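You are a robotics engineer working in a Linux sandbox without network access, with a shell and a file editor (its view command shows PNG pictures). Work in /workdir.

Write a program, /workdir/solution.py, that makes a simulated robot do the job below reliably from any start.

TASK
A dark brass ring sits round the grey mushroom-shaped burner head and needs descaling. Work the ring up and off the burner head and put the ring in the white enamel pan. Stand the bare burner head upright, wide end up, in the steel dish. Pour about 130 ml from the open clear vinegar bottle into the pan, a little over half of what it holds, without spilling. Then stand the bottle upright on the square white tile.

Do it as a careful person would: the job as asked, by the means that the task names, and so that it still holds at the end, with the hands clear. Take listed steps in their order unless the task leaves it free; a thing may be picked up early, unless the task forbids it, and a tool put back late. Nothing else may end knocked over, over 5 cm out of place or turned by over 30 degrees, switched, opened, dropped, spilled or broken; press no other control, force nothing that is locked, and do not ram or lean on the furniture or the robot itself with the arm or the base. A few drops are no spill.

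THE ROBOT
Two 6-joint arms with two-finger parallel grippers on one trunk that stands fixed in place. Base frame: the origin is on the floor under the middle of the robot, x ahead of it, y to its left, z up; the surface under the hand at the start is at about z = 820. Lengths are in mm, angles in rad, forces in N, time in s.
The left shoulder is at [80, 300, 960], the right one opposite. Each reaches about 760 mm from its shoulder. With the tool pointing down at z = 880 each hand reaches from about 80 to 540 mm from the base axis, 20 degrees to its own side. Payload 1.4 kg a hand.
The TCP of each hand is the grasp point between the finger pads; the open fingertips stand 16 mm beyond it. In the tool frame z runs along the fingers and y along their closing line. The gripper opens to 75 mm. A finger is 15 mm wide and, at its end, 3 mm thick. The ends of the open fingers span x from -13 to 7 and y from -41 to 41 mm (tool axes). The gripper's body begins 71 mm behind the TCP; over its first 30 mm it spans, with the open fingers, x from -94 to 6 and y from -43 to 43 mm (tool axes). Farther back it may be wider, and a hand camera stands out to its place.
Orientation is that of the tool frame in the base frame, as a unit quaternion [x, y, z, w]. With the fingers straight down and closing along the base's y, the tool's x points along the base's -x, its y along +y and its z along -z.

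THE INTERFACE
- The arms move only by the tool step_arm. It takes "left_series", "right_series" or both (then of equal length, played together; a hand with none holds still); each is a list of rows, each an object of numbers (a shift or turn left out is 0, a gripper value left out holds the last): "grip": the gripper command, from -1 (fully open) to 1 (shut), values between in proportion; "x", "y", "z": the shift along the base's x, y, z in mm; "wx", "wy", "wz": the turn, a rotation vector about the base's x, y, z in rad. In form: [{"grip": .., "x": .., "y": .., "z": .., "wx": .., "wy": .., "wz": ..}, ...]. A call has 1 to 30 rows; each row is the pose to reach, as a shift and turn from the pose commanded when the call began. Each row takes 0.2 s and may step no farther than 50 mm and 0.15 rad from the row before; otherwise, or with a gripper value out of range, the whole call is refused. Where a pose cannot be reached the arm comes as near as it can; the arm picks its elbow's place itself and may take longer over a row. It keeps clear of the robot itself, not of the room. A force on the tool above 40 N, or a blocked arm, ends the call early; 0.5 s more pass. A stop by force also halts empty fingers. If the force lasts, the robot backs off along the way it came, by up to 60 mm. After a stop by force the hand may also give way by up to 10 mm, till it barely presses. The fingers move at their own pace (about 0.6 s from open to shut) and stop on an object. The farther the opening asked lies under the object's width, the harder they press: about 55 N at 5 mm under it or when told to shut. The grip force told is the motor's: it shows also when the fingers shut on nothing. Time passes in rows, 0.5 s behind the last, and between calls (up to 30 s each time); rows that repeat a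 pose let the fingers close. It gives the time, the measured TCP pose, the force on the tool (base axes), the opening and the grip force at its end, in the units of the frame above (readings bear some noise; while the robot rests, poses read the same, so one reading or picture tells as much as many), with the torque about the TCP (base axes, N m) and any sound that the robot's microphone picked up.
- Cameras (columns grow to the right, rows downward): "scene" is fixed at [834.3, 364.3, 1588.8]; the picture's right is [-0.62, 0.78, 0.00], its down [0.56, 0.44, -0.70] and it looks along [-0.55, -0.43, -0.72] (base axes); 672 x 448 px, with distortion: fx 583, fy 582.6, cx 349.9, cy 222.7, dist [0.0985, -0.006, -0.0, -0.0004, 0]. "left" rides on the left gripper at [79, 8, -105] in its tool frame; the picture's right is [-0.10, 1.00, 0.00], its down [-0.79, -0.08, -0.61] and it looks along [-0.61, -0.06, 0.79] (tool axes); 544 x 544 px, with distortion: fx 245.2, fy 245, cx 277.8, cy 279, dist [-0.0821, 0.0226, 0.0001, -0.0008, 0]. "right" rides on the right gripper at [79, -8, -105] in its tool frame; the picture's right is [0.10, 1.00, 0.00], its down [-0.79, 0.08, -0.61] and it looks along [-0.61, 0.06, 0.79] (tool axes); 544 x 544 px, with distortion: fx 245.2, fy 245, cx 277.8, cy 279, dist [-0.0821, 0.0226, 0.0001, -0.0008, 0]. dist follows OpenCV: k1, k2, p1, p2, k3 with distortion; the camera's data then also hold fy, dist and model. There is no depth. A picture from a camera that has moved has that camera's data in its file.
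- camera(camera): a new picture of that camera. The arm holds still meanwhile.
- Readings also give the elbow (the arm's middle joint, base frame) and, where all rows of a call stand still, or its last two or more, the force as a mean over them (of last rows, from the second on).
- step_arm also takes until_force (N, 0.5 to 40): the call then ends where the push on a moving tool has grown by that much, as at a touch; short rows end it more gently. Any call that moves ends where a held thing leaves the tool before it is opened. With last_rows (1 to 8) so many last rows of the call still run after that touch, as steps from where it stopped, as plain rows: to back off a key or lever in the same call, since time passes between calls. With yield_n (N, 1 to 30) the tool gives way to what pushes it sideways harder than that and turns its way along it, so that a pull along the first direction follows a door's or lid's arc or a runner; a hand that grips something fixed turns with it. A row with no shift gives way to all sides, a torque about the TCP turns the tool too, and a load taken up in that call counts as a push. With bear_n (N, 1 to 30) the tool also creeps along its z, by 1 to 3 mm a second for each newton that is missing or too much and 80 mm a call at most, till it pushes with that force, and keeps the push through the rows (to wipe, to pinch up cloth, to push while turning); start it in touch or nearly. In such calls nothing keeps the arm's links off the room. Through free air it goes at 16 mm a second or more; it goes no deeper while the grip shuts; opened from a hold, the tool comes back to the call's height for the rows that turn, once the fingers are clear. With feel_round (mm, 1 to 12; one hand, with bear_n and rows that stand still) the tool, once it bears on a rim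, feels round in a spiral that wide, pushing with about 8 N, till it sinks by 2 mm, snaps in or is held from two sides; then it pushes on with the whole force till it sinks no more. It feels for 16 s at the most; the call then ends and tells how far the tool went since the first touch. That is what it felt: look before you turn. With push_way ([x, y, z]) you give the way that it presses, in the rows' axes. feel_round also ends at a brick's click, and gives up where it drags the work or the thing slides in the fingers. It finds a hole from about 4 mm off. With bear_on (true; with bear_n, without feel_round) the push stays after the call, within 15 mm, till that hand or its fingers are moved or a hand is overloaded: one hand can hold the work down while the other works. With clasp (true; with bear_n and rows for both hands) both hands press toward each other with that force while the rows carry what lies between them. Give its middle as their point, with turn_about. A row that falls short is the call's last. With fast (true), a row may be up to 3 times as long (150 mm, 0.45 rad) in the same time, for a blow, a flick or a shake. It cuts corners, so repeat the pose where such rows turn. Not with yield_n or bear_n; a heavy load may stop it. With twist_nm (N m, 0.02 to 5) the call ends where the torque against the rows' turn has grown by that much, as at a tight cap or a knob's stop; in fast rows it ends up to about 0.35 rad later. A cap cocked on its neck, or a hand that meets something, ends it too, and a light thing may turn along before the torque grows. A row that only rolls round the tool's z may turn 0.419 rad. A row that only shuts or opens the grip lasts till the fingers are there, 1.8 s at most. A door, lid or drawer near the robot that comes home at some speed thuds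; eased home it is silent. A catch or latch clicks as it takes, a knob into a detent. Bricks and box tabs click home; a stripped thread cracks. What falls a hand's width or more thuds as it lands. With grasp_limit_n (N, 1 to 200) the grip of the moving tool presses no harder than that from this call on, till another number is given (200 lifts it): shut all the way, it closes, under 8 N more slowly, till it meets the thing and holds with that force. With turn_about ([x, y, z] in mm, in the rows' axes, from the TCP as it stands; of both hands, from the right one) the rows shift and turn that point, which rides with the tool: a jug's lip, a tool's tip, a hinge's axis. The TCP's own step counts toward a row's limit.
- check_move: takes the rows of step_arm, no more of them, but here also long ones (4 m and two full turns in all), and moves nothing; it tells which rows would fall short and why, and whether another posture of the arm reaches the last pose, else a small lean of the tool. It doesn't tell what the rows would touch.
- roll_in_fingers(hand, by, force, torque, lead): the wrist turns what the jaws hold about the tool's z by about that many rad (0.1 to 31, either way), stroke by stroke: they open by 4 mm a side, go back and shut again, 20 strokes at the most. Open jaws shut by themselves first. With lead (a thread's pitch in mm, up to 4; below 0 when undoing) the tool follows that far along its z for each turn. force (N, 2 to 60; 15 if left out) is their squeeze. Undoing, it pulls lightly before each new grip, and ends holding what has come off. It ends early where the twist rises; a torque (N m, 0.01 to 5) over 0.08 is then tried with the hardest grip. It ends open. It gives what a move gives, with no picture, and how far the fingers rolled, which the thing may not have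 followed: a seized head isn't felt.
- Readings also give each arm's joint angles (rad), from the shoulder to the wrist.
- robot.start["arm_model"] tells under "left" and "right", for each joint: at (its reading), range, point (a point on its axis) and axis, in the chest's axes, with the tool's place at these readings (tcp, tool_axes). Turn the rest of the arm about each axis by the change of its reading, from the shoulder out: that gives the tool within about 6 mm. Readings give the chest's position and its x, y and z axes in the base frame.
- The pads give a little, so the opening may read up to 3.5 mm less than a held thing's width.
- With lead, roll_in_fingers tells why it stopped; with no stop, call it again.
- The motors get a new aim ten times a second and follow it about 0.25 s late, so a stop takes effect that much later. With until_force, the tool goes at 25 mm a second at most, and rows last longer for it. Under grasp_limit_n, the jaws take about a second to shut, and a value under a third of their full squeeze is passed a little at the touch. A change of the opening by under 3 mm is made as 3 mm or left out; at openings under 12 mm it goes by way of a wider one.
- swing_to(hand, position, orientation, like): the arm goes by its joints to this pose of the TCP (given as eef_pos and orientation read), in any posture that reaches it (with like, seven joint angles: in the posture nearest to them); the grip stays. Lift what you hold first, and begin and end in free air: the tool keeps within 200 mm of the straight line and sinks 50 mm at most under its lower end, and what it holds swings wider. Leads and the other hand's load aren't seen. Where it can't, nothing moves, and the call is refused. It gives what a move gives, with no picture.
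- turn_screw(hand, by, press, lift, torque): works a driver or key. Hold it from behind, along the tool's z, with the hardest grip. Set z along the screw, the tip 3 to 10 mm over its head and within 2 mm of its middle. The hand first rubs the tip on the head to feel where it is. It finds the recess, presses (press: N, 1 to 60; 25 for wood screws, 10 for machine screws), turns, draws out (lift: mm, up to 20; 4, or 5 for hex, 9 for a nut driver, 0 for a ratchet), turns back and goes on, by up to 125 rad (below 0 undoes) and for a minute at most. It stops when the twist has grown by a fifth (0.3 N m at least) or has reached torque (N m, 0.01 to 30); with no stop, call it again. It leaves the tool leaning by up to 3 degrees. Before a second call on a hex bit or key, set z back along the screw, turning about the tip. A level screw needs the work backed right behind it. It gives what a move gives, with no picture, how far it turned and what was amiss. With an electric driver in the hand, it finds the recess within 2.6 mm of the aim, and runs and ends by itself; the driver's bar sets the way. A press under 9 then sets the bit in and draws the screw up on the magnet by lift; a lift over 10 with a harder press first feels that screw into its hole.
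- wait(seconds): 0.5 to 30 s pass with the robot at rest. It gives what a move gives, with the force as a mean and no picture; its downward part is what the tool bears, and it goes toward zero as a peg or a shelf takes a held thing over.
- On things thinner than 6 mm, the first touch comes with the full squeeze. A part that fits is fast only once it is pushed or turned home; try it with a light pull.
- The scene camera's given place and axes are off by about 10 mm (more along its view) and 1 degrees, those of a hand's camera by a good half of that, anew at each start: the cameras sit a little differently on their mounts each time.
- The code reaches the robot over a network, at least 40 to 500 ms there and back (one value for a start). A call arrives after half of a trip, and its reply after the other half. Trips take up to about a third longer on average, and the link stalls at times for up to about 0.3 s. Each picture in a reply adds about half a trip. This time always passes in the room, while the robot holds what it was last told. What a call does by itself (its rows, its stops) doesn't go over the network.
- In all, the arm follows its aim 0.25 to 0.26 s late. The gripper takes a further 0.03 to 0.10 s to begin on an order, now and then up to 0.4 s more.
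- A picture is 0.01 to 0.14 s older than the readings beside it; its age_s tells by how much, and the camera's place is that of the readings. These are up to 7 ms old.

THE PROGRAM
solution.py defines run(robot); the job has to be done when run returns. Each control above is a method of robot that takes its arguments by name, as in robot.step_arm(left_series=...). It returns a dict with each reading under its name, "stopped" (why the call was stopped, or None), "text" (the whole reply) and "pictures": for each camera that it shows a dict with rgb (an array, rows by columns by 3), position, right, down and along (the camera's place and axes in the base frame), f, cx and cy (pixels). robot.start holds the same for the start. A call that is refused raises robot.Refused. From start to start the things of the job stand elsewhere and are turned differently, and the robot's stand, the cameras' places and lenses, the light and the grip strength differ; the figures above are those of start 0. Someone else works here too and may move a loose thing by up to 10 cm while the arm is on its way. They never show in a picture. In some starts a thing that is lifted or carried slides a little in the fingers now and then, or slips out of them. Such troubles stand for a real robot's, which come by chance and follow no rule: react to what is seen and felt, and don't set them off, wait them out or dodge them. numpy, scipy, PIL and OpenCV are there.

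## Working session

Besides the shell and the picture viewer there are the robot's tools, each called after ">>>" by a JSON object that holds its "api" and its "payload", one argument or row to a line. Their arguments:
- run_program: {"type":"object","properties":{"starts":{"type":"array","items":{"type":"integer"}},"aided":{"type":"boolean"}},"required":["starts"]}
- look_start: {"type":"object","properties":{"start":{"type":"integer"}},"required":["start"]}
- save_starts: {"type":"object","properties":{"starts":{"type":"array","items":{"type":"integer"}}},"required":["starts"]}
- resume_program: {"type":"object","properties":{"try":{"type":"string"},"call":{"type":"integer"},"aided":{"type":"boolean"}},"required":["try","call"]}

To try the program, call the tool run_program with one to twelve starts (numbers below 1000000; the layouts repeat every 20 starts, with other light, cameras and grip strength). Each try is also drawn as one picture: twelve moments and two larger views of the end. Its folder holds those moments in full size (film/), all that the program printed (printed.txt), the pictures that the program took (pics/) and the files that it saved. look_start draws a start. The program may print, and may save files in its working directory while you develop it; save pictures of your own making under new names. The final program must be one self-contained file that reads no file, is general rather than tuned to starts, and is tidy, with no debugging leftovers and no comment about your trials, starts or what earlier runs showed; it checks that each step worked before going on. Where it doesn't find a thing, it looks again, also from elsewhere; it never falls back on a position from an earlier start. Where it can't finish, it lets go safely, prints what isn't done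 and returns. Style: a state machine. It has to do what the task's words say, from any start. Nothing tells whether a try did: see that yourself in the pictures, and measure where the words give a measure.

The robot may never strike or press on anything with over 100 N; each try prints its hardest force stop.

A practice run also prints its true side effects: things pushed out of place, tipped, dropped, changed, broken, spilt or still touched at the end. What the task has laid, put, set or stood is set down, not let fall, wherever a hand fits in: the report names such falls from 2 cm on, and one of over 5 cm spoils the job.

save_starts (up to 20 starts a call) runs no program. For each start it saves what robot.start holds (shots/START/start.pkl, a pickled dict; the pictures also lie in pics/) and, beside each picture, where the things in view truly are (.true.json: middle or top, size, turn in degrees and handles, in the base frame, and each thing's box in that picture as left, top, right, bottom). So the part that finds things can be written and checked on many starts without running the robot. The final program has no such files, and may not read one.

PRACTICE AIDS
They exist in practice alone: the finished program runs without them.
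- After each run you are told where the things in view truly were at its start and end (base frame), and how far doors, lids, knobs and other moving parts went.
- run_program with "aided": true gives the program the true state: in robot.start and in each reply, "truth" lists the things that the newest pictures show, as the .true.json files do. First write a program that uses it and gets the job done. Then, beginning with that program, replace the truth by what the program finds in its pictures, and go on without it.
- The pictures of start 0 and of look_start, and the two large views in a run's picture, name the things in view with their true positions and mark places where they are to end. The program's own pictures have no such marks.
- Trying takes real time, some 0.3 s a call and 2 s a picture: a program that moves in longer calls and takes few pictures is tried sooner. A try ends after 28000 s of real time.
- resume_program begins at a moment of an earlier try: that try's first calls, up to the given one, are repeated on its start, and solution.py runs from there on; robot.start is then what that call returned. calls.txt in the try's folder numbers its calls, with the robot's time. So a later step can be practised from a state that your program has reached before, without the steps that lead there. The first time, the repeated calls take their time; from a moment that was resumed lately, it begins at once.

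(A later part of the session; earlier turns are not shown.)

>>> {"api": "run_program", "payload": {
  "starts": [38,40,41,43,44,46,47,48,49,30,31,34],
  "aided": true
}}

```text
start 38: the program ran to its end; ended at 249 s after 145 calls; force stops 0; side effects: none; picture: runs/017_start38/film.png
truly, at the start (base frame, mm): brass collar middle [550.0, -100.0, 837.0], turned -90.0 degrees; enamel soaking pan middle [680.0, -90.0, 848.0], turned -90.0 degrees; stove burner head middle [550.0, -100.0, 845.0], turned -90.0 degrees; steel parts dish middle [491.0, 64.0, 841.0], turned -2.0 degrees; vinegar bottle middle [628.0, -286.0, 907.0], turned 101.0 degrees; glue drip tile middle [463.0, -303.0, 823.0], turned 79.0 degrees; vice screw bar middle [393.0, 380.0, 866.0], turned to 0.0 degrees (shut 0.0, open 200.0); vice jaw middle [468.0, 380.0, 890.0], slid to 0.0 (shut 0.0, open 80.0); vinegar bottle cap middle [610.0, -350.0, 827.0], turned -90.0 degrees; filler cap middle [763.0, -453.0, 968.0], turned -90.0 degrees
truly, at the end (base frame, mm): brass collar middle [682.0, -93.0, 841.0], turned -84.0 degrees; enamel soaking pan middle [680.0, -90.0, 848.0], turned -90.0 degrees; stove burner head middle [494.0, 68.0, 859.0], turned -72.0 degrees; steel parts dish middle [491.0, 64.0, 841.0], turned -2.0 degrees; vinegar bottle middle [462.0, -304.0, 913.0], turned 99.0 degrees; glue drip tile middle [463.0, -303.0, 823.0], turned 79.0 degrees; vice screw bar middle [393.0, 380.0, 866.0], turned to 0.0 degrees (shut 0.0, open 200.0); vice jaw middle [468.0, 380.0, 890.0], slid to 0.0 (shut 0.0, open 80.0); vinegar bottle cap middle [610.0, -350.0, 827.0], turned -90.0 degrees
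truly, parts that move: vice screw bar turns from 0 (shut) to 200 (open) degrees: 0 at the start, 0 to 0 on the way, 0 at the end; vice jaw slides from 0 (shut) to 80 (open) mm: 0 at the start, 0 to 0 on the way, 0 at the end; generator jam nut turns from 0 (shut) to 1440 (open) degrees: 0 at the start, 0 to 0 on the way, 0 at the end; left mantle holder turns from 0 (shut) to 8 (open) degrees: 0 at the start, 0 to 0 on the way, 0 at the end
About 131 ml have been poured.

start 40: the program ran to its end; ended at 175 s after 134 calls; force stops 0; side effects: none; picture: runs/017_start40/film.png
truly, at the start (base frame, mm): brass collar middle [500.0, 0.0, 837.0], turned -90.0 degrees; enamel soaking pan middle [630.0, 10.0, 848.0], turned -90.0 degrees; stove burner head middle [500.0, 0.0, 845.0], turned -90.0 degrees; steel parts dish middle [464.0, 202.0, 841.0], turned -96.0 degrees; vinegar bottle middle [452.0, -110.0, 907.0], turned -109.0 degrees; glue drip tile middle [443.0, -213.0, 823.0], turned -93.0 degrees; vinegar bottle cap middle [560.0, -250.0, 827.0], turned -90.0 degrees; vice jaw middle [418.0, 480.0, 890.0], slid to 0.0 (shut 0.0, open 80.0); vice screw bar middle [343.0, 480.0, 866.0], turned to 0.0 degrees (shut 0.0, open 200.0); filler cap middle [713.0, -353.0, 968.0], turned -90.0 degrees; pressure lantern middle [790.0, -350.0, 1052.0], turned -90.0 degrees; plywood work stand middle [800.0, -369.0, 852.0], turned -84.0 degrees; fuel valve wheel middle [804.0, -426.0, 989.0], turned to 0.0 degrees (shut 0.0, open 180.0); lantern bail middle [820.0, -392.0, 1003.0], turned to -0.0 degrees (shut 0.0, open 160.0); hard foam pad middle [830.0, -128.0, 840.0], turned -90.0 degrees
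truly, at the end (base frame, mm): brass collar middle [633.0, 8.0, 841.0], turned -103.0 degrees; enamel soaking pan middle [630.0, 10.0, 848.0], turned -90.0 degrees; stove burner head middle [462.0, 204.0, 859.0], turned -90.0 degrees; steel parts dish middle [464.0, 202.0, 841.0], turned -96.0 degrees; vinegar bottle middle [445.0, -212.0, 913.0], turned -122.0 degrees; glue drip tile middle [443.0, -213.0, 823.0], turned -93.0 degrees; vinegar bottle cap middle [560.0, -250.0, 827.0], turned -90.0 degrees; vice jaw middle [418.0, 480.0, 890.0], slid to 0.0 (shut 0.0, open 80.0); vice screw bar middle [343.0, 480.0, 866.0], turned to 0.0 degrees (shut 0.0, open 200.0); filler cap middle [713.0, -353.0, 968.0], turned -90.0 degrees; looped generator tube middle [780.0, -354.0, 1069.0], turned -90.0 degrees; lantern mantle middle [801.0, -326.0, 1089.0], turned -90.0 degrees; generator jam nut middle [792.0, -356.0, 1023.0], turned to 0.0 degrees (shut 0.0, open 1440.0); half-inch spanner middle [742.0, 170.0, 823.0], turned 1.0 degrees; left mantle holder middle [801.0, -328.0, 1112.0], turned to 0.0 degrees (shut 0.0, open 8.0)
truly, parts that move: vice jaw slides from 0 (shut) to 80 (open) mm: 0 at the start, 0 to 0 on the way, 0 at the end; vice screw bar turns from 0 (shut) to 200 (open) degrees: 0 at the start, 0 to 0 on the way, 0 at the end; fuel valve wheel turns from 0 (shut) to 180 (open) degrees: 0 at the start, 0 to 0 on the way, 0 at the end; lantern bail turns from 0 (shut) to 160 (open) degrees: -0 at the start, -0 to -0 on the way, -0 at the end; generator jam nut turns from 0 (shut) to 1440 (open) degrees: 0 at the start, 0 to 0 on the way, 0 at the end; left mantle holder turns from 0 (shut) to 8 (open) degrees: 0 at the start, 0 to 0 on the way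, 0 at the end
About 131 ml have been poured.

start 41: the program ran to its end; ended at 224 s after 149 calls; force stops 0; side effects: none; picture: runs/017_start41/film.png
truly, at the start (base frame, mm): brass collar middle [500.0, 0.0, 837.0], turned -90.0 degrees; enamel soaking pan middle [630.0, 10.0, 848.0], turned -90.0 degrees; stove burner head middle [500.0, 0.0, 845.0], turned -90.0 degrees; steel parts dish middle [564.0, 201.0, 841.0], turned 173.0 degrees; vinegar bottle middle [571.0, -153.0, 907.0], turned 160.0 degrees; glue drip tile middle [453.0, -113.0, 823.0], turned 99.0 degrees; vinegar bottle cap middle [560.0, -250.0, 827.0], turned -90.0 degrees; vice jaw middle [418.0, 480.0, 890.0], slid to 0.0 (shut 0.0, open 80.0); vice screw bar middle [343.0, 480.0, 866.0], turned to 0.0 degrees (shut 0.0, open 200.0); filler cap middle [713.0, -353.0, 968.0], turned -90.0 degrees; half-inch spanner middle [742.0, 170.0, 823.0], turned 1.0 degrees; three-eighths spanner middle [742.0, 120.0, 823.0], turned -6.0 degrees; pressure lantern middle [790.0, -350.0, 1052.0], turned -90.0 degrees; plywood work stand middle [800.0, -369.0, 852.0], turned -84.0 degrees; generator jam nut middle [792.0, -356.0, 1023.0], turned to 0.0 degrees (shut 0.0, open 1440.0); looped generator tube middle [780.0, -354.0, 1069.0], turned -90.0 degrees
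truly, at the end (base frame, mm): brass collar middle [632.0, 10.0, 841.0], turned -102.0 degrees; enamel soaking pan middle [630.0, 10.0, 848.0], turned -90.0 degrees; stove burner head middle [568.0, 199.0, 859.0], turned -89.0 degrees; steel parts dish middle [564.0, 201.0, 841.0], turned 173.0 degrees; vinegar bottle middle [450.0, -112.0, 913.0], turned 175.0 degrees; glue drip tile middle [453.0, -113.0, 823.0], turned 99.0 degrees; vinegar bottle cap middle [560.0, -250.0, 827.0], turned -90.0 degrees; vice jaw middle [418.0, 480.0, 890.0], slid to 0.0 (shut 0.0, open 80.0); vice screw bar middle [343.0, 480.0, 866.0], turned to 0.0 degrees (shut 0.0, open 200.0); filler cap middle [713.0, -353.0, 968.0], turned -90.0 degrees; looped generator tube middle [780.0, -354.0, 1069.0], turned -90.0 degrees
truly, parts that move: vice jaw slides from 0 (shut) to 80 (open) mm: 0 at the start, 0 to 0 on the way, 0 at the end; vice screw bar turns from 0 (shut) to 200 (open) degrees: 0 at the start, 0 to 0 on the way, 0 at the end; generator jam nut turns from 0 (shut) to 1440 (open) degrees: 0 at the start, 0 to 0 on the way, 0 at the end; lantern bail turns from 0 (shut) to 160 (open) degrees: -0 at the start, -0 to -0 on the way, -0 at the end; left mantle holder turns from 0 (shut) to 8 (open) degrees: 0 at the start, 0 to 0 on the way, 0 at the end
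About 133 ml have been poured.

start 43: the program ran to its end; ended at 278 s after 178 calls; force stops 0; side effects: none; picture: runs/017_start43/film.png
truly, at the start (base frame, mm): brass collar middle [550.0, 0.0, 837.0], turned -90.0 degrees; enamel soaking pan middle [680.0, 10.0, 848.0], turned -90.0 degrees; stove burner head middle [550.0, 0.0, 845.0], turned -90.0 degrees; steel parts dish middle [494.0, 136.0, 841.0], turned 10.0 degrees; vinegar bottle middle [580.0, -161.0, 907.0], turned -160.0 degrees; glue drip tile middle [468.0, -185.0, 823.0], turned 103.0 degrees; vice screw bar middle [393.0, 480.0, 866.0], turned to 0.0 degrees (shut 0.0, open 200.0); vice jaw middle [468.0, 480.0, 890.0], slid to 0.0 (shut 0.0, open 80.0); vinegar bottle cap middle [610.0, -250.0, 827.0], turned -90.0 degrees; filler cap middle [763.0, -353.0, 968.0], turned -90.0 degrees; half-inch spanner middle [792.0, 170.0, 823.0], turned 1.0 degrees; three-eighths spanner middle [792.0, 120.0, 823.0], turned -6.0 degrees
truly, at the end (base frame, mm): brass collar middle [683.0, 9.0, 841.0], turned -102.0 degrees; enamel soaking pan middle [680.0, 10.0, 848.0], turned -90.0 degrees; stove burner head middle [494.0, 137.0, 859.0], turned -67.0 degrees; steel parts dish middle [494.0, 136.0, 841.0], turned 11.0 degrees; vinegar bottle middle [469.0, -184.0, 913.0], turned -162.0 degrees; glue drip tile middle [468.0, -185.0, 823.0], turned 103.0 degrees; vice screw bar middle [393.0, 480.0, 866.0], turned to 0.0 degrees (shut 0.0, open 200.0); vice jaw middle [468.0, 480.0, 890.0], slid to 0.0 (shut 0.0, open 80.0); vinegar bottle cap middle [610.0, -250.0, 827.0], turned -90.0 degrees; filler cap middle [763.0, -353.0, 968.0], turned -90.0 degrees
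truly, parts that move: vice screw bar turns from 0 (shut) to 200 (open) degrees: 0 at the start, 0 to 0 on the way, 0 at the end; vice jaw slides from 0 (shut) to 80 (open) mm: 0 at the start, 0 to 0 on the way, 0 at the end; left mantle holder turns from 0 (shut) to 8 (open) degrees: 0 at the start, 0 to 0 on the way, 0 at the end
lift: stopped in row 8 (right hand): the held thing left the tool; the commanded pose is now the measured one
take: the left hand cannot reach its aim
About 129 ml have been poured.

start 44: the program ran to its end; ended at 220 s after 146 calls; force stops 0; side effects: none; picture: runs/017_start44/film.png
truly, at the start (base frame, mm): brass collar middle [550.0, 0.0, 837.0], turned -90.0 degrees; enamel soaking pan middle [680.0, 10.0, 848.0], turned -90.0 degrees; stove burner head middle [550.0, 0.0, 845.0], turned -90.0 degrees; steel parts dish middle [616.0, 201.0, 841.0], turned 3.0 degrees; vinegar bottle middle [641.0, -172.0, 907.0], turned -151.0 degrees; glue drip tile middle [498.0, -222.0, 823.0], turned -43.0 degrees; vice screw bar middle [393.0, 480.0, 866.0], turned to 0.0 degrees (shut 0.0, open 200.0); vice jaw middle [468.0, 480.0, 890.0], slid to 0.0 (shut 0.0, open 80.0); vinegar bottle cap middle [610.0, -250.0, 827.0], turned -90.0 degrees; filler cap middle [763.0, -353.0, 968.0], turned -90.0 degrees; half-inch spanner middle [792.0, 170.0, 823.0], turned 1.0 degrees; three-eighths spanner middle [792.0, 120.0, 823.0], turned -6.0 degrees
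truly, at the end (base frame, mm): brass collar middle [680.0, 11.0, 841.0], turned -82.0 degrees; enamel soaking pan middle [679.0, 9.0, 848.0], turned -89.0 degrees; stove burner head middle [619.0, 201.0, 859.0], turned -90.0 degrees; steel parts dish middle [616.0, 201.0, 841.0], turned 3.0 degrees; vinegar bottle middle [501.0, -222.0, 913.0], turned -153.0 degrees; glue drip tile middle [498.0, -222.0, 823.0], turned -43.0 degrees; vice screw bar middle [393.0, 480.0, 866.0], turned to 0.0 degrees (shut 0.0, open 200.0); vice jaw middle [468.0, 480.0, 890.0], slid to 0.0 (shut 0.0, open 80.0); vinegar bottle cap middle [610.0, -250.0, 827.0], turned -90.0 degrees; filler cap middle [763.0, -353.0, 968.0], turned -90.0 degrees
truly, parts that move: vice screw bar turns from 0 (shut) to 200 (open) degrees: 0 at the start, 0 to 0 on the way, 0 at the end; vice jaw slides from 0 (shut) to 80 (open) mm: 0 at the start, 0 to 0 on the way, 0 at the end; generator jam nut turns from 0 (shut) to 1440 (open) degrees: 0 at the start, 0 to 0 on the way, 0 at the end; left mantle holder turns from 0 (shut) to 8 (open) degrees: 0 at the start, 0 to 0 on the way, 0 at the end
About 133 ml have been poured.

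start 46: the program ran to its end; ended at 212 s after 151 calls; force stops 0; side effects: none; picture: runs/017_start46/film.png
truly, at the start (base frame, mm): brass collar middle [500.0, 50.0, 837.0], turned -90.0 degrees; enamel soaking pan middle [630.0, 60.0, 848.0], turned -90.0 degrees; stove burner head middle [500.0, 50.0, 845.0], turned -90.0 degrees; steel parts dish middle [530.0, 220.0, 841.0], turned -90.0 degrees; vinegar bottle middle [580.0, -111.0, 907.0], turned 6.0 degrees; glue drip tile middle [421.0, -173.0, 823.0], turned -138.0 degrees; vinegar bottle cap middle [560.0, -200.0, 827.0], turned -90.0 degrees; vice jaw middle [418.0, 530.0, 890.0], slid to 0.0 (shut 0.0, open 80.0); vice screw bar middle [343.0, 530.0, 866.0], turned to 0.0 degrees (shut 0.0, open 200.0); filler cap middle [713.0, -303.0, 968.0], turned -90.0 degrees; half-inch spanner middle [742.0, 220.0, 823.0], turned 1.0 degrees; three-eighths spanner middle [742.0, 170.0, 823.0], turned -6.0 degrees; plywood work stand middle [800.0, -319.0, 852.0], turned -84.0 degrees; pressure lantern middle [790.0, -300.0, 1052.0], turned -90.0 degrees; brass hand pump middle [680.0, -630.0, 830.0], turned 90.0 degrees; lantern bail middle [820.0, -342.0, 1003.0], turned to -0.0 degrees (shut 0.0, open 160.0)
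truly, at the end (base frame, mm): brass collar middle [632.0, 61.0, 841.0], turned -94.0 degrees; enamel soaking pan middle [630.0, 60.0, 848.0], turned -90.0 degrees; stove burner head middle [532.0, 220.0, 859.0], turned -91.0 degrees; steel parts dish middle [530.0, 220.0, 841.0], turned -90.0 degrees; vinegar bottle middle [428.0, -172.0, 913.0], turned -15.0 degrees; glue drip tile middle [421.0, -173.0, 823.0], turned -138.0 degrees; vinegar bottle cap middle [560.0, -200.0, 827.0], turned -90.0 degrees; vice jaw middle [418.0, 530.0, 890.0], slid to 0.0 (shut 0.0, open 80.0); vice screw bar middle [343.0, 530.0, 866.0], turned to 0.0 degrees (shut 0.0, open 200.0); filler cap middle [713.0, -303.0, 968.0], turned -90.0 degrees; looped generator tube middle [780.0, -304.0, 1069.0], turned -90.0 degrees; generator jam nut middle [792.0, -306.0, 1023.0], turned to 0.0 degrees (shut 0.0, open 1440.0); lantern mantle middle [801.0, -276.0, 1089.0], turned -90.0 degrees; half-inch spanner middle [742.0, 220.0, 823.0], turned 1.0 degrees; three-eighths spanner middle [742.0, 170.0, 823.0], turned -6.0 degrees
truly, parts that move: vice jaw slides from 0 (shut) to 80 (open) mm: 0 at the start, 0 to 0 on the way, 0 at the end; vice screw bar turns from 0 (shut) to 200 (open) degrees: 0 at the start, 0 to 0 on the way, 0 at the end; lantern bail turns from 0 (shut) to 160 (open) degrees: -0 at the start, -0 to -0 on the way, -0 at the end; right mantle holder turns from 0 (shut) to 8 (open) degrees: -0 at the start, -0 to -0 on the way, -0 at the end; generator jam nut turns from 0 (shut) to 1440 (open) degrees: 0 at the start, 0 to 0 on the way, 0 at the end; left mantle holder turns from 0 (shut) to 8 (open) degrees: 0 at the start, 0 to 0 on the way, 0 at the end; fuel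 valve wheel turns from 0 (shut) to 180 (open) degrees: 0 at the start, 0 to 0 on the way, 0 at the end
About 134 ml have been poured.

start 47: the program ran to its end; ended at 206 s after 163 calls; force stops 0; side effects: none; picture: runs/017_start47/film.png
truly, at the start (base frame, mm): brass collar middle [450.0, -50.0, 837.0], turned -90.0 degrees; enamel soaking pan middle [580.0, -40.0, 848.0], turned -90.0 degrees; stove burner head middle [450.0, -50.0, 845.0], turned -90.0 degrees; steel parts dish middle [389.0, 85.0, 841.0], turned 79.0 degrees; vinegar bottle middle [537.0, -213.0, 907.0], turned 71.0 degrees; glue drip tile middle [411.0, -289.0, 823.0], turned 55.0 degrees; vinegar bottle cap middle [510.0, -300.0, 827.0], turned -90.0 degrees; vice jaw middle [368.0, 430.0, 890.0], slid to 0.0 (shut 0.0, open 80.0); half-inch spanner middle [692.0, 120.0, 823.0], turned 1.0 degrees; filler cap middle [663.0, -403.0, 968.0], turned -90.0 degrees; three-eighths spanner middle [692.0, 70.0, 823.0], turned -6.0 degrees; steel stove plate middle [850.0, 280.0, 824.0], turned -96.0 degrees; pressure lantern middle [740.0, -400.0, 1052.0], turned -90.0 degrees; plywood work stand middle [750.0, -419.0, 852.0], turned -84.0 degrees; hard foam pad middle [780.0, -178.0, 840.0], turned -90.0 degrees; brass base plate middle [880.0, 445.0, 822.0], turned -85.0 degrees
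truly, at the end (base frame, mm): brass collar middle [581.0, -41.0, 841.0], turned -86.0 degrees; enamel soaking pan middle [580.0, -40.0, 848.0], turned -90.0 degrees; stove burner head middle [391.0, 87.0, 859.0], turned -64.0 degrees; steel parts dish middle [389.0, 85.0, 841.0], turned 79.0 degrees; vinegar bottle middle [418.0, -290.0, 913.0], turned 45.0 degrees; glue drip tile middle [411.0, -289.0, 823.0], turned 55.0 degrees; vinegar bottle cap middle [510.0, -300.0, 827.0], turned -90.0 degrees; vice jaw middle [368.0, 430.0, 890.0], slid to 0.0 (shut 0.0, open 80.0); filler cap middle [663.0, -403.0, 968.0], turned -90.0 degrees; half-inch spanner middle [692.0, 120.0, 823.0], turned 1.0 degrees; looped generator tube middle [730.0, -404.0, 1069.0], turned -90.0 degrees; lantern mantle middle [751.0, -376.0, 1089.0], turned -90.0 degrees; generator jam nut middle [742.0, -406.0, 1023.0], turned to 0.0 degrees (shut 0.0, open 1440.0); three-eighths spanner middle [692.0, 70.0, 823.0], turned -6.0 degrees; left mantle holder middle [751.0, -378.0, 1112.0], turned to 0.0 degrees (shut 0.0, open 8.0); lantern mantle middle [751.0, -419.0, 1088.0], turned -90.0 degrees
truly, parts that move: vice jaw slides from 0 (shut) to 80 (open) mm: 0 at the start, 0 to 0 on the way, 0 at the end; fuel valve wheel turns from 0 (shut) to 180 (open) degrees: 0 at the start, 0 to 0 on the way, 0 at the end; lantern bail turns from 0 (shut) to 160 (open) degrees: -0 at the start, -0 to -0 on the way, -0 at the end; left mantle holder turns from 0 (shut) to 8 (open) degrees: 0 at the start, 0 to 0 on the way, 0 at the end; generator jam nut turns from 0 (shut) to 1440 (open) degrees: 0 at the start, 0 to 0 on the way, 0 at the end; vice screw bar turns from 0 (shut) to 200 (open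) degrees: 0 at the start, 0 to 0 on the way, 0 at the end; right mantle holder turns from 0 (shut) to 8 (open) degrees: -0 at the start, -0 to -0 on the way, -0 at the end
lift: stopped in row 8 (right hand): the held thing left the tool; the commanded pose is now the measured one
About 129 ml have been poured.

start 48: the program ran to its end; ended at 254 s after 143 calls; force stops 0; side effects: none; picture: runs/017_start48/film.png
truly, at the start (base frame, mm): brass collar middle [550.0, -50.0, 837.0], turned -90.0 degrees; enamel soaking pan middle [680.0, -40.0, 848.0], turned -90.0 degrees; stove burner head middle [550.0, -50.0, 845.0], turned -90.0 degrees; steel parts dish middle [592.0, 137.0, 841.0], turned -180.0 degrees; vinegar bottle middle [620.0, -203.0, 907.0], turned -31.0 degrees; glue drip tile middle [506.0, -244.0, 823.0], turned -68.0 degrees; vice screw bar middle [393.0, 430.0, 866.0], turned to 0.0 degrees (shut 0.0, open 200.0); vice jaw middle [468.0, 430.0, 890.0], slid to 0.0 (shut 0.0, open 80.0); filler cap middle [763.0, -403.0, 968.0], turned -90.0 degrees
truly, at the end (base frame, mm): brass collar middle [683.0, -42.0, 841.0], turned -84.0 degrees; enamel soaking pan middle [680.0, -40.0, 848.0], turned -90.0 degrees; stove burner head middle [595.0, 137.0, 859.0], turned -102.0 degrees; steel parts dish middle [592.0, 137.0, 841.0], turned -180.0 degrees; vinegar bottle middle [509.0, -245.0, 913.0], turned -38.0 degrees; glue drip tile middle [506.0, -244.0, 823.0], turned -68.0 degrees; vice screw bar middle [393.0, 430.0, 866.0], turned to 0.0 degrees (shut 0.0, open 200.0); vice jaw middle [468.0, 430.0, 890.0], slid to 0.0 (shut 0.0, open 80.0); vinegar bottle cap middle [610.0, -300.0, 827.0], turned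 -90.0 degrees; filler cap middle [763.0, -403.0, 968.0], turned -90.0 degrees
truly, parts that move: vice screw bar turns from 0 (shut) to 200 (open) degrees: 0 at the start, 0 to 0 on the way, 0 at the end; vice jaw slides from 0 (shut) to 80 (open) mm: 0 at the start, 0 to 0 on the way, 0 at the end; generator jam nut turns from 0 (shut) to 1440 (open) degrees: 0 at the start, 0 to 0 on the way, 0 at the end; left mantle holder turns from 0 (shut) to 8 (open) degrees: 0 at the start, 0 to 0 on the way, 0 at the end; lantern bail turns from 0 (shut) to 160 (open) degrees: -0 at the start, -0 to -0 on the way, -0 at the end
About 128 ml have been poured.

start 49: the program ran to its end; ended at 223 s after 149 calls; force stops 0; side effects: none; picture: runs/017_start49/film.png
truly, at the start (base frame, mm): brass collar middle [550.0, -100.0, 837.0], turned -90.0 degrees; enamel soaking pan middle [680.0, -90.0, 848.0], turned -90.0 degrees; stove burner head middle [550.0, -100.0, 845.0], turned -90.0 degrees; steel parts dish middle [492.0, 24.0, 841.0], turned -176.0 degrees; vinegar bottle middle [655.0, -236.0, 907.0], turned -97.0 degrees; glue drip tile middle [486.0, -291.0, 823.0], turned -82.0 degrees; vice screw bar middle [393.0, 380.0, 866.0], turned to 0.0 degrees (shut 0.0, open 200.0); vice jaw middle [468.0, 380.0, 890.0], slid to 0.0 (shut 0.0, open 80.0); vinegar bottle cap middle [610.0, -350.0, 827.0], turned -90.0 degrees; filler cap middle [763.0, -453.0, 968.0], turned -90.0 degrees
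truly, at the end (base frame, mm): brass collar middle [682.0, -90.0, 841.0], turned -93.0 degrees; enamel soaking pan middle [680.0, -90.0, 848.0], turned -90.0 degrees; stove burner head middle [490.0, 23.0, 859.0], turned -77.0 degrees; steel parts dish middle [492.0, 24.0, 841.0], turned -176.0 degrees; vinegar bottle middle [489.0, -293.0, 913.0], turned -102.0 degrees; glue drip tile middle [486.0, -291.0, 823.0], turned -82.0 degrees; vice screw bar middle [393.0, 380.0, 866.0], turned to 0.0 degrees (shut 0.0, open 200.0); vice jaw middle [468.0, 380.0, 890.0], slid to 0.0 (shut 0.0, open 80.0); vinegar bottle cap middle [610.0, -350.0, 827.0], turned -90.0 degrees
truly, parts that move: vice screw bar turns from 0 (shut) to 200 (open) degrees: 0 at the start, 0 to 0 on the way, 0 at the end; vice jaw slides from 0 (shut) to 80 (open) mm: 0 at the start, 0 to 0 on the way, 0 at the end; generator jam nut turns from 0 (shut) to 1440 (open) degrees: 0 at the start, 0 to 0 on the way, 0 at the end; left mantle holder turns from 0 (shut) to 8 (open) degrees: 0 at the start, 0 to 0 on the way, 0 at the end; lantern bail turns from 0 (shut) to 160 (open) degrees: -0 at the start, -0 to -0 on the way, -0 at the end; fuel valve wheel turns from 0 (shut) to 180 (open) degrees: 0 at the start, 0 to 0 on the way, 0 at the end
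About 130 ml have been poured.

start 30: the program ran to its end; ended at 219 s after 149 calls; force stops 0; side effects: none; picture: runs/017_start30/film.png
truly, at the start (base frame, mm): brass collar middle [500.0, 0.0, 837.0], turned -90.0 degrees; enamel soaking pan middle [630.0, 10.0, 848.0], turned -90.0 degrees; stove burner head middle [500.0, 0.0, 845.0], turned -90.0 degrees; steel parts dish middle [489.0, 186.0, 841.0], turned -95.0 degrees; vinegar bottle middle [601.0, -164.0, 907.0], turned -94.0 degrees; glue drip tile middle [422.0, -264.0, 823.0], turned -31.0 degrees; vinegar bottle cap middle [560.0, -250.0, 827.0], turned -90.0 degrees; vice jaw middle [418.0, 480.0, 890.0], slid to 0.0 (shut 0.0, open 80.0); vice screw bar middle [343.0, 480.0, 866.0], turned to 0.0 degrees (shut 0.0, open 200.0); filler cap middle [713.0, -353.0, 968.0], turned -90.0 degrees; half-inch spanner middle [742.0, 170.0, 823.0], turned 1.0 degrees; three-eighths spanner middle [742.0, 120.0, 823.0], turned -6.0 degrees; pressure lantern middle [790.0, -350.0, 1052.0], turned -90.0 degrees; plywood work stand middle [800.0, -369.0, 852.0], turned -84.0 degrees; lantern bail middle [820.0, -392.0, 1003.0], turned to -0.0 degrees (shut 0.0, open 160.0); hard foam pad middle [830.0, -128.0, 840.0], turned -90.0 degrees
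truly, at the end (base frame, mm): brass collar middle [635.0, 10.0, 841.0], turned -99.0 degrees; enamel soaking pan middle [630.0, 10.0, 848.0], turned -90.0 degrees; stove burner head middle [489.0, 186.0, 859.0], turned -91.0 degrees; steel parts dish middle [489.0, 186.0, 841.0], turned -95.0 degrees; vinegar bottle middle [425.0, -257.0, 913.0], turned -82.0 degrees; glue drip tile middle [422.0, -264.0, 823.0], turned -31.0 degrees; vinegar bottle cap middle [560.0, -250.0, 827.0], turned -90.0 degrees; vice jaw middle [418.0, 480.0, 890.0], slid to 0.0 (shut 0.0, open 80.0); vice screw bar middle [343.0, 480.0, 866.0], turned to 0.0 degrees (shut 0.0, open 200.0); filler cap middle [713.0, -353.0, 968.0], turned -90.0 degrees; looped generator tube middle [780.0, -354.0, 1069.0], turned -90.0 degrees; generator jam nut middle [792.0, -356.0, 1023.0], turned to 0.0 degrees (shut 0.0, open 1440.0); lantern mantle middle [801.0, -326.0, 1089.0], turned -90.0 degrees; half-inch spanner middle [742.0, 170.0, 823.0], turned 1.0 degrees; left mantle holder middle [801.0, -328.0, 1112.0], turned to 0.0 degrees (shut 0.0, open 8.0)
truly, parts that move: vice jaw slides from 0 (shut) to 80 (open) mm: 0 at the start, 0 to 0 on the way, 0 at the end; vice screw bar turns from 0 (shut) to 200 (open) degrees: 0 at the start, 0 to 0 on the way, 0 at the end; lantern bail turns from 0 (shut) to 160 (open) degrees: -0 at the start, -0 to -0 on the way, -0 at the end; generator jam nut turns from 0 (shut) to 1440 (open) degrees: 0 at the start, 0 to 0 on the way, 0 at the end; left mantle holder turns from 0 (shut) to 8 (open) degrees: 0 at the start, 0 to 0 on the way, 0 at the end; fuel valve wheel turns from 0 (shut) to 180 (open) degrees: 0 at the start, 0 to 0 on the way,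 0 at the end
About 126 ml have been poured.

start 31: the program ran to its end; ended at 250 s after 186 calls; force stops 0; side effects: none; picture: runs/017_start31/film.png
truly, at the start (base frame, mm): brass collar middle [450.0, 0.0, 837.0], turned -90.0 degrees; enamel soaking pan middle [580.0, 10.0, 848.0], turned -90.0 degrees; stove burner head middle [450.0, 0.0, 845.0], turned -90.0 degrees; steel parts dish middle [451.0, 207.0, 841.0], turned 169.0 degrees; vinegar bottle middle [573.0, -129.0, 907.0], turned 132.0 degrees; glue drip tile middle [375.0, -160.0, 823.0], turned -64.0 degrees; vinegar bottle cap middle [510.0, -250.0, 827.0], turned -90.0 degrees; vice jaw middle [368.0, 480.0, 890.0], slid to 0.0 (shut 0.0, open 80.0); vice screw bar middle [293.0, 480.0, 866.0], turned to 0.0 degrees (shut 0.0, open 200.0); filler cap middle [663.0, -353.0, 968.0], turned -90.0 degrees; pressure lantern middle [740.0, -350.0, 1052.0], turned -90.0 degrees; plywood work stand middle [750.0, -369.0, 852.0], turned -84.0 degrees; fuel valve wheel middle [754.0, -426.0, 989.0], turned to 0.0 degrees (shut 0.0, open 180.0); lantern bail middle [770.0, -392.0, 1003.0], turned to -0.0 degrees (shut 0.0, open 160.0); hard foam pad middle [780.0, -128.0, 840.0], turned -90.0 degrees; hood nut middle [831.0, -222.0, 890.0], turned -90.0 degrees
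truly, at the end (base frame, mm): brass collar middle [581.0, 9.0, 841.0], turned -112.0 degrees; enamel soaking pan middle [580.0, 10.0, 848.0], turned -90.0 degrees; stove burner head middle [454.0, 207.0, 859.0], turned -109.0 degrees; steel parts dish middle [451.0, 207.0, 841.0], turned 169.0 degrees; vinegar bottle middle [383.0, -153.0, 913.0], turned 110.0 degrees; glue drip tile middle [375.0, -160.0, 823.0], turned -64.0 degrees; vinegar bottle cap middle [510.0, -250.0, 827.0], turned -90.0 degrees; vice jaw middle [368.0, 480.0, 890.0], slid to 0.0 (shut 0.0, open 80.0); vice screw bar middle [293.0, 480.0, 866.0], turned to 0.0 degrees (shut 0.0, open 200.0); filler cap middle [663.0, -353.0, 968.0], turned -90.0 degrees; looped generator tube middle [730.0, -354.0, 1069.0], turned -90.0 degrees; lantern mantle middle [751.0, -326.0, 1089.0], turned -90.0 degrees; generator jam nut middle [742.0, -356.0, 1023.0], turned to 0.0 degrees (shut 0.0, open 1440.0); half-inch spanner middle [692.0, 170.0, 823.0], turned 1.0 degrees; three-eighths spanner middle [692.0, 120.0, 823.0], turned -6.0 degrees; lantern mantle middle [751.0, -369.0, 1088.0], turned -90.0 degrees
truly, parts that move: vice jaw slides from 0 (shut) to 80 (open) mm: 0 at the start, 0 to 0 on the way, 0 at the end; vice screw bar turns from 0 (shut) to 200 (open) degrees: 0 at the start, 0 to 0 on the way, 0 at the end; fuel valve wheel turns from 0 (shut) to 180 (open) degrees: 0 at the start, 0 to 0 on the way, 0 at the end; lantern bail turns from 0 (shut) to 160 (open) degrees: -0 at the start, -0 to -0 on the way, -0 at the end; generator jam nut turns from 0 (shut) to 1440 (open) degrees: 0 at the start, 0 to 0 on the way, 0 at the end; left mantle holder turns from 0 (shut) to 8 (open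) degrees: 0 at the start, 0 to 0 on the way, 0 at the end; right mantle holder turns from 0 (shut) to 8 (open) degrees: -0 at the start, -0 to -0 on the way, -0 at the end
lift: stopped in row 12 (right hand): the held thing left the tool; the commanded pose is now the measured one
lift: stopped in row 12 (left hand): the held thing left the tool; the commanded pose is now the measured one
About 134 ml have been poured.

start 34: the program ran to its end; ended at 190 s after 138 calls; force stops 0; side effects: none; picture: runs/017_start34/film.png
truly, at the start (base frame, mm): brass collar middle [500.0, -50.0, 837.0], turned -90.0 degrees; enamel soaking pan middle [630.0, -40.0, 848.0], turned -90.0 degrees; stove burner head middle [500.0, -50.0, 845.0], turned -90.0 degrees; steel parts dish middle [452.0, 137.0, 841.0], turned -175.0 degrees; vinegar bottle middle [601.0, -232.0, 907.0], turned -88.0 degrees; glue drip tile middle [441.0, -198.0, 823.0], turned -146.0 degrees; vice jaw middle [418.0, 430.0, 890.0], slid to 0.0 (shut 0.0, open 80.0); vinegar bottle cap middle [560.0, -300.0, 827.0], turned -90.0 degrees; vice screw bar middle [343.0, 430.0, 866.0], turned to 0.0 degrees (shut 0.0, open 200.0); three-eighths spanner middle [742.0, 70.0, 823.0], turned -6.0 degrees; filler cap middle [713.0, -403.0, 968.0], turned -90.0 degrees; steel stove plate middle [900.0, 280.0, 824.0], turned -96.0 degrees; pressure lantern middle [790.0, -400.0, 1052.0], turned -90.0 degrees; plywood work stand middle [800.0, -419.0, 852.0], turned -84.0 degrees; hard foam pad middle [830.0, -178.0, 840.0], turned -90.0 degrees
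truly, at the end (base frame, mm): brass collar middle [630.0, -41.0, 841.0], turned -86.0 degrees; enamel soaking pan middle [630.0, -40.0, 848.0], turned -90.0 degrees; stove burner head middle [455.0, 143.0, 859.0], turned -61.0 degrees; steel parts dish middle [452.0, 137.0, 841.0], turned -175.0 degrees; vinegar bottle middle [444.0, -198.0, 913.0], turned -80.0 degrees; glue drip tile middle [441.0, -198.0, 823.0], turned -146.0 degrees; vice jaw middle [418.0, 430.0, 890.0], slid to 0.0 (shut 0.0, open 80.0); vice screw bar middle [343.0, 430.0, 866.0], turned to 0.0 degrees (shut 0.0, open 200.0); vinegar bottle cap middle [560.0, -300.0, 827.0], turned -90.0 degrees; filler cap middle [713.0, -403.0, 968.0], turned -90.0 degrees; half-inch spanner middle [742.0, 120.0, 823.0], turned 1.0 degrees; looped generator tube middle [780.0, -404.0, 1069.0], turned -90.0 degrees
truly, parts that move: vice jaw slides from 0 (shut) to 80 (open) mm: 0 at the start, 0 to 0 on the way, 0 at the end; vice screw bar turns from 0 (shut) to 200 (open) degrees: 0 at the start, 0 to 0 on the way, 0 at the end; generator jam nut turns from 0 (shut) to 1440 (open) degrees: 0 at the start, 0 to 0 on the way, 0 at the end; left mantle holder turns from 0 (shut) to 8 (open) degrees: 0 at the start, 0 to 0 on the way, 0 at the end; lantern bail turns from 0 (shut) to 160 (open) degrees: -0 at the start, -0 to -0 on the way, -0 at the end
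About 131 ml have been poured.
```

```bash
cd /workdir; ls; wc -l p*.py core.py; cat build.sh; ls runs | tail -30
```

```text
__pycache__
ana1.py
ana10.py
ana11.py
ana12.py
ana13.py
ana14.py
ana15.py
ana16.py
ana17.py
ana2.py
ana3.py
ana4.py
ana5.py
ana6.py
ana7.py
ana8.py
ana9.py
build.sh
calls.py
core.py
crops.py
dev.py
dev_drop.py
dev_main.py
dev_pour.py
dev_weigh.py
devwrap.py
holds.py
jumps.py
kin.py
layouts.py
levels.py
mont.py
old
old_core.py
p1_vision.py
p2_hand.py
p3_world.py
p4_plan.py
p5_job.py
pics
pourdata.py
rec.py
runs
shots
solution.py
start0
story.py
summ.py
t_fall.py
t_fallen.py
t_false.py
t_plan.py
t_plan2.py
t_scene.py
t_search.py
t_watch.py
t_why.py
tr.py
v
vis.py
   521 p1_vision.py
   243 p2_hand.py
   222 p3_world.py
   311 p4_plan.py
   407 p5_job.py
    21 pourdata.py
  1704 core.py
  3429 total
#!/bin/sh
cd /workdir; cat p1_vision.py p2_hand.py p3_world.py p4_plan.py p5_job.py > core.py; python -c "import core"
014_start4
014_start9
015_start0
015_start11
015_start15
015_start17
015_start2
015_start5
015_start7
015_start9
016_start10
016_start11
016_start13
016_start15
016_start19
016_start3
016_start7
016_start8
017_start30
017_start31
017_start34
017_start38
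017_start40
017_start41
017_start43
017_start44
017_start46
017_start47
017_start48
017_start49
```

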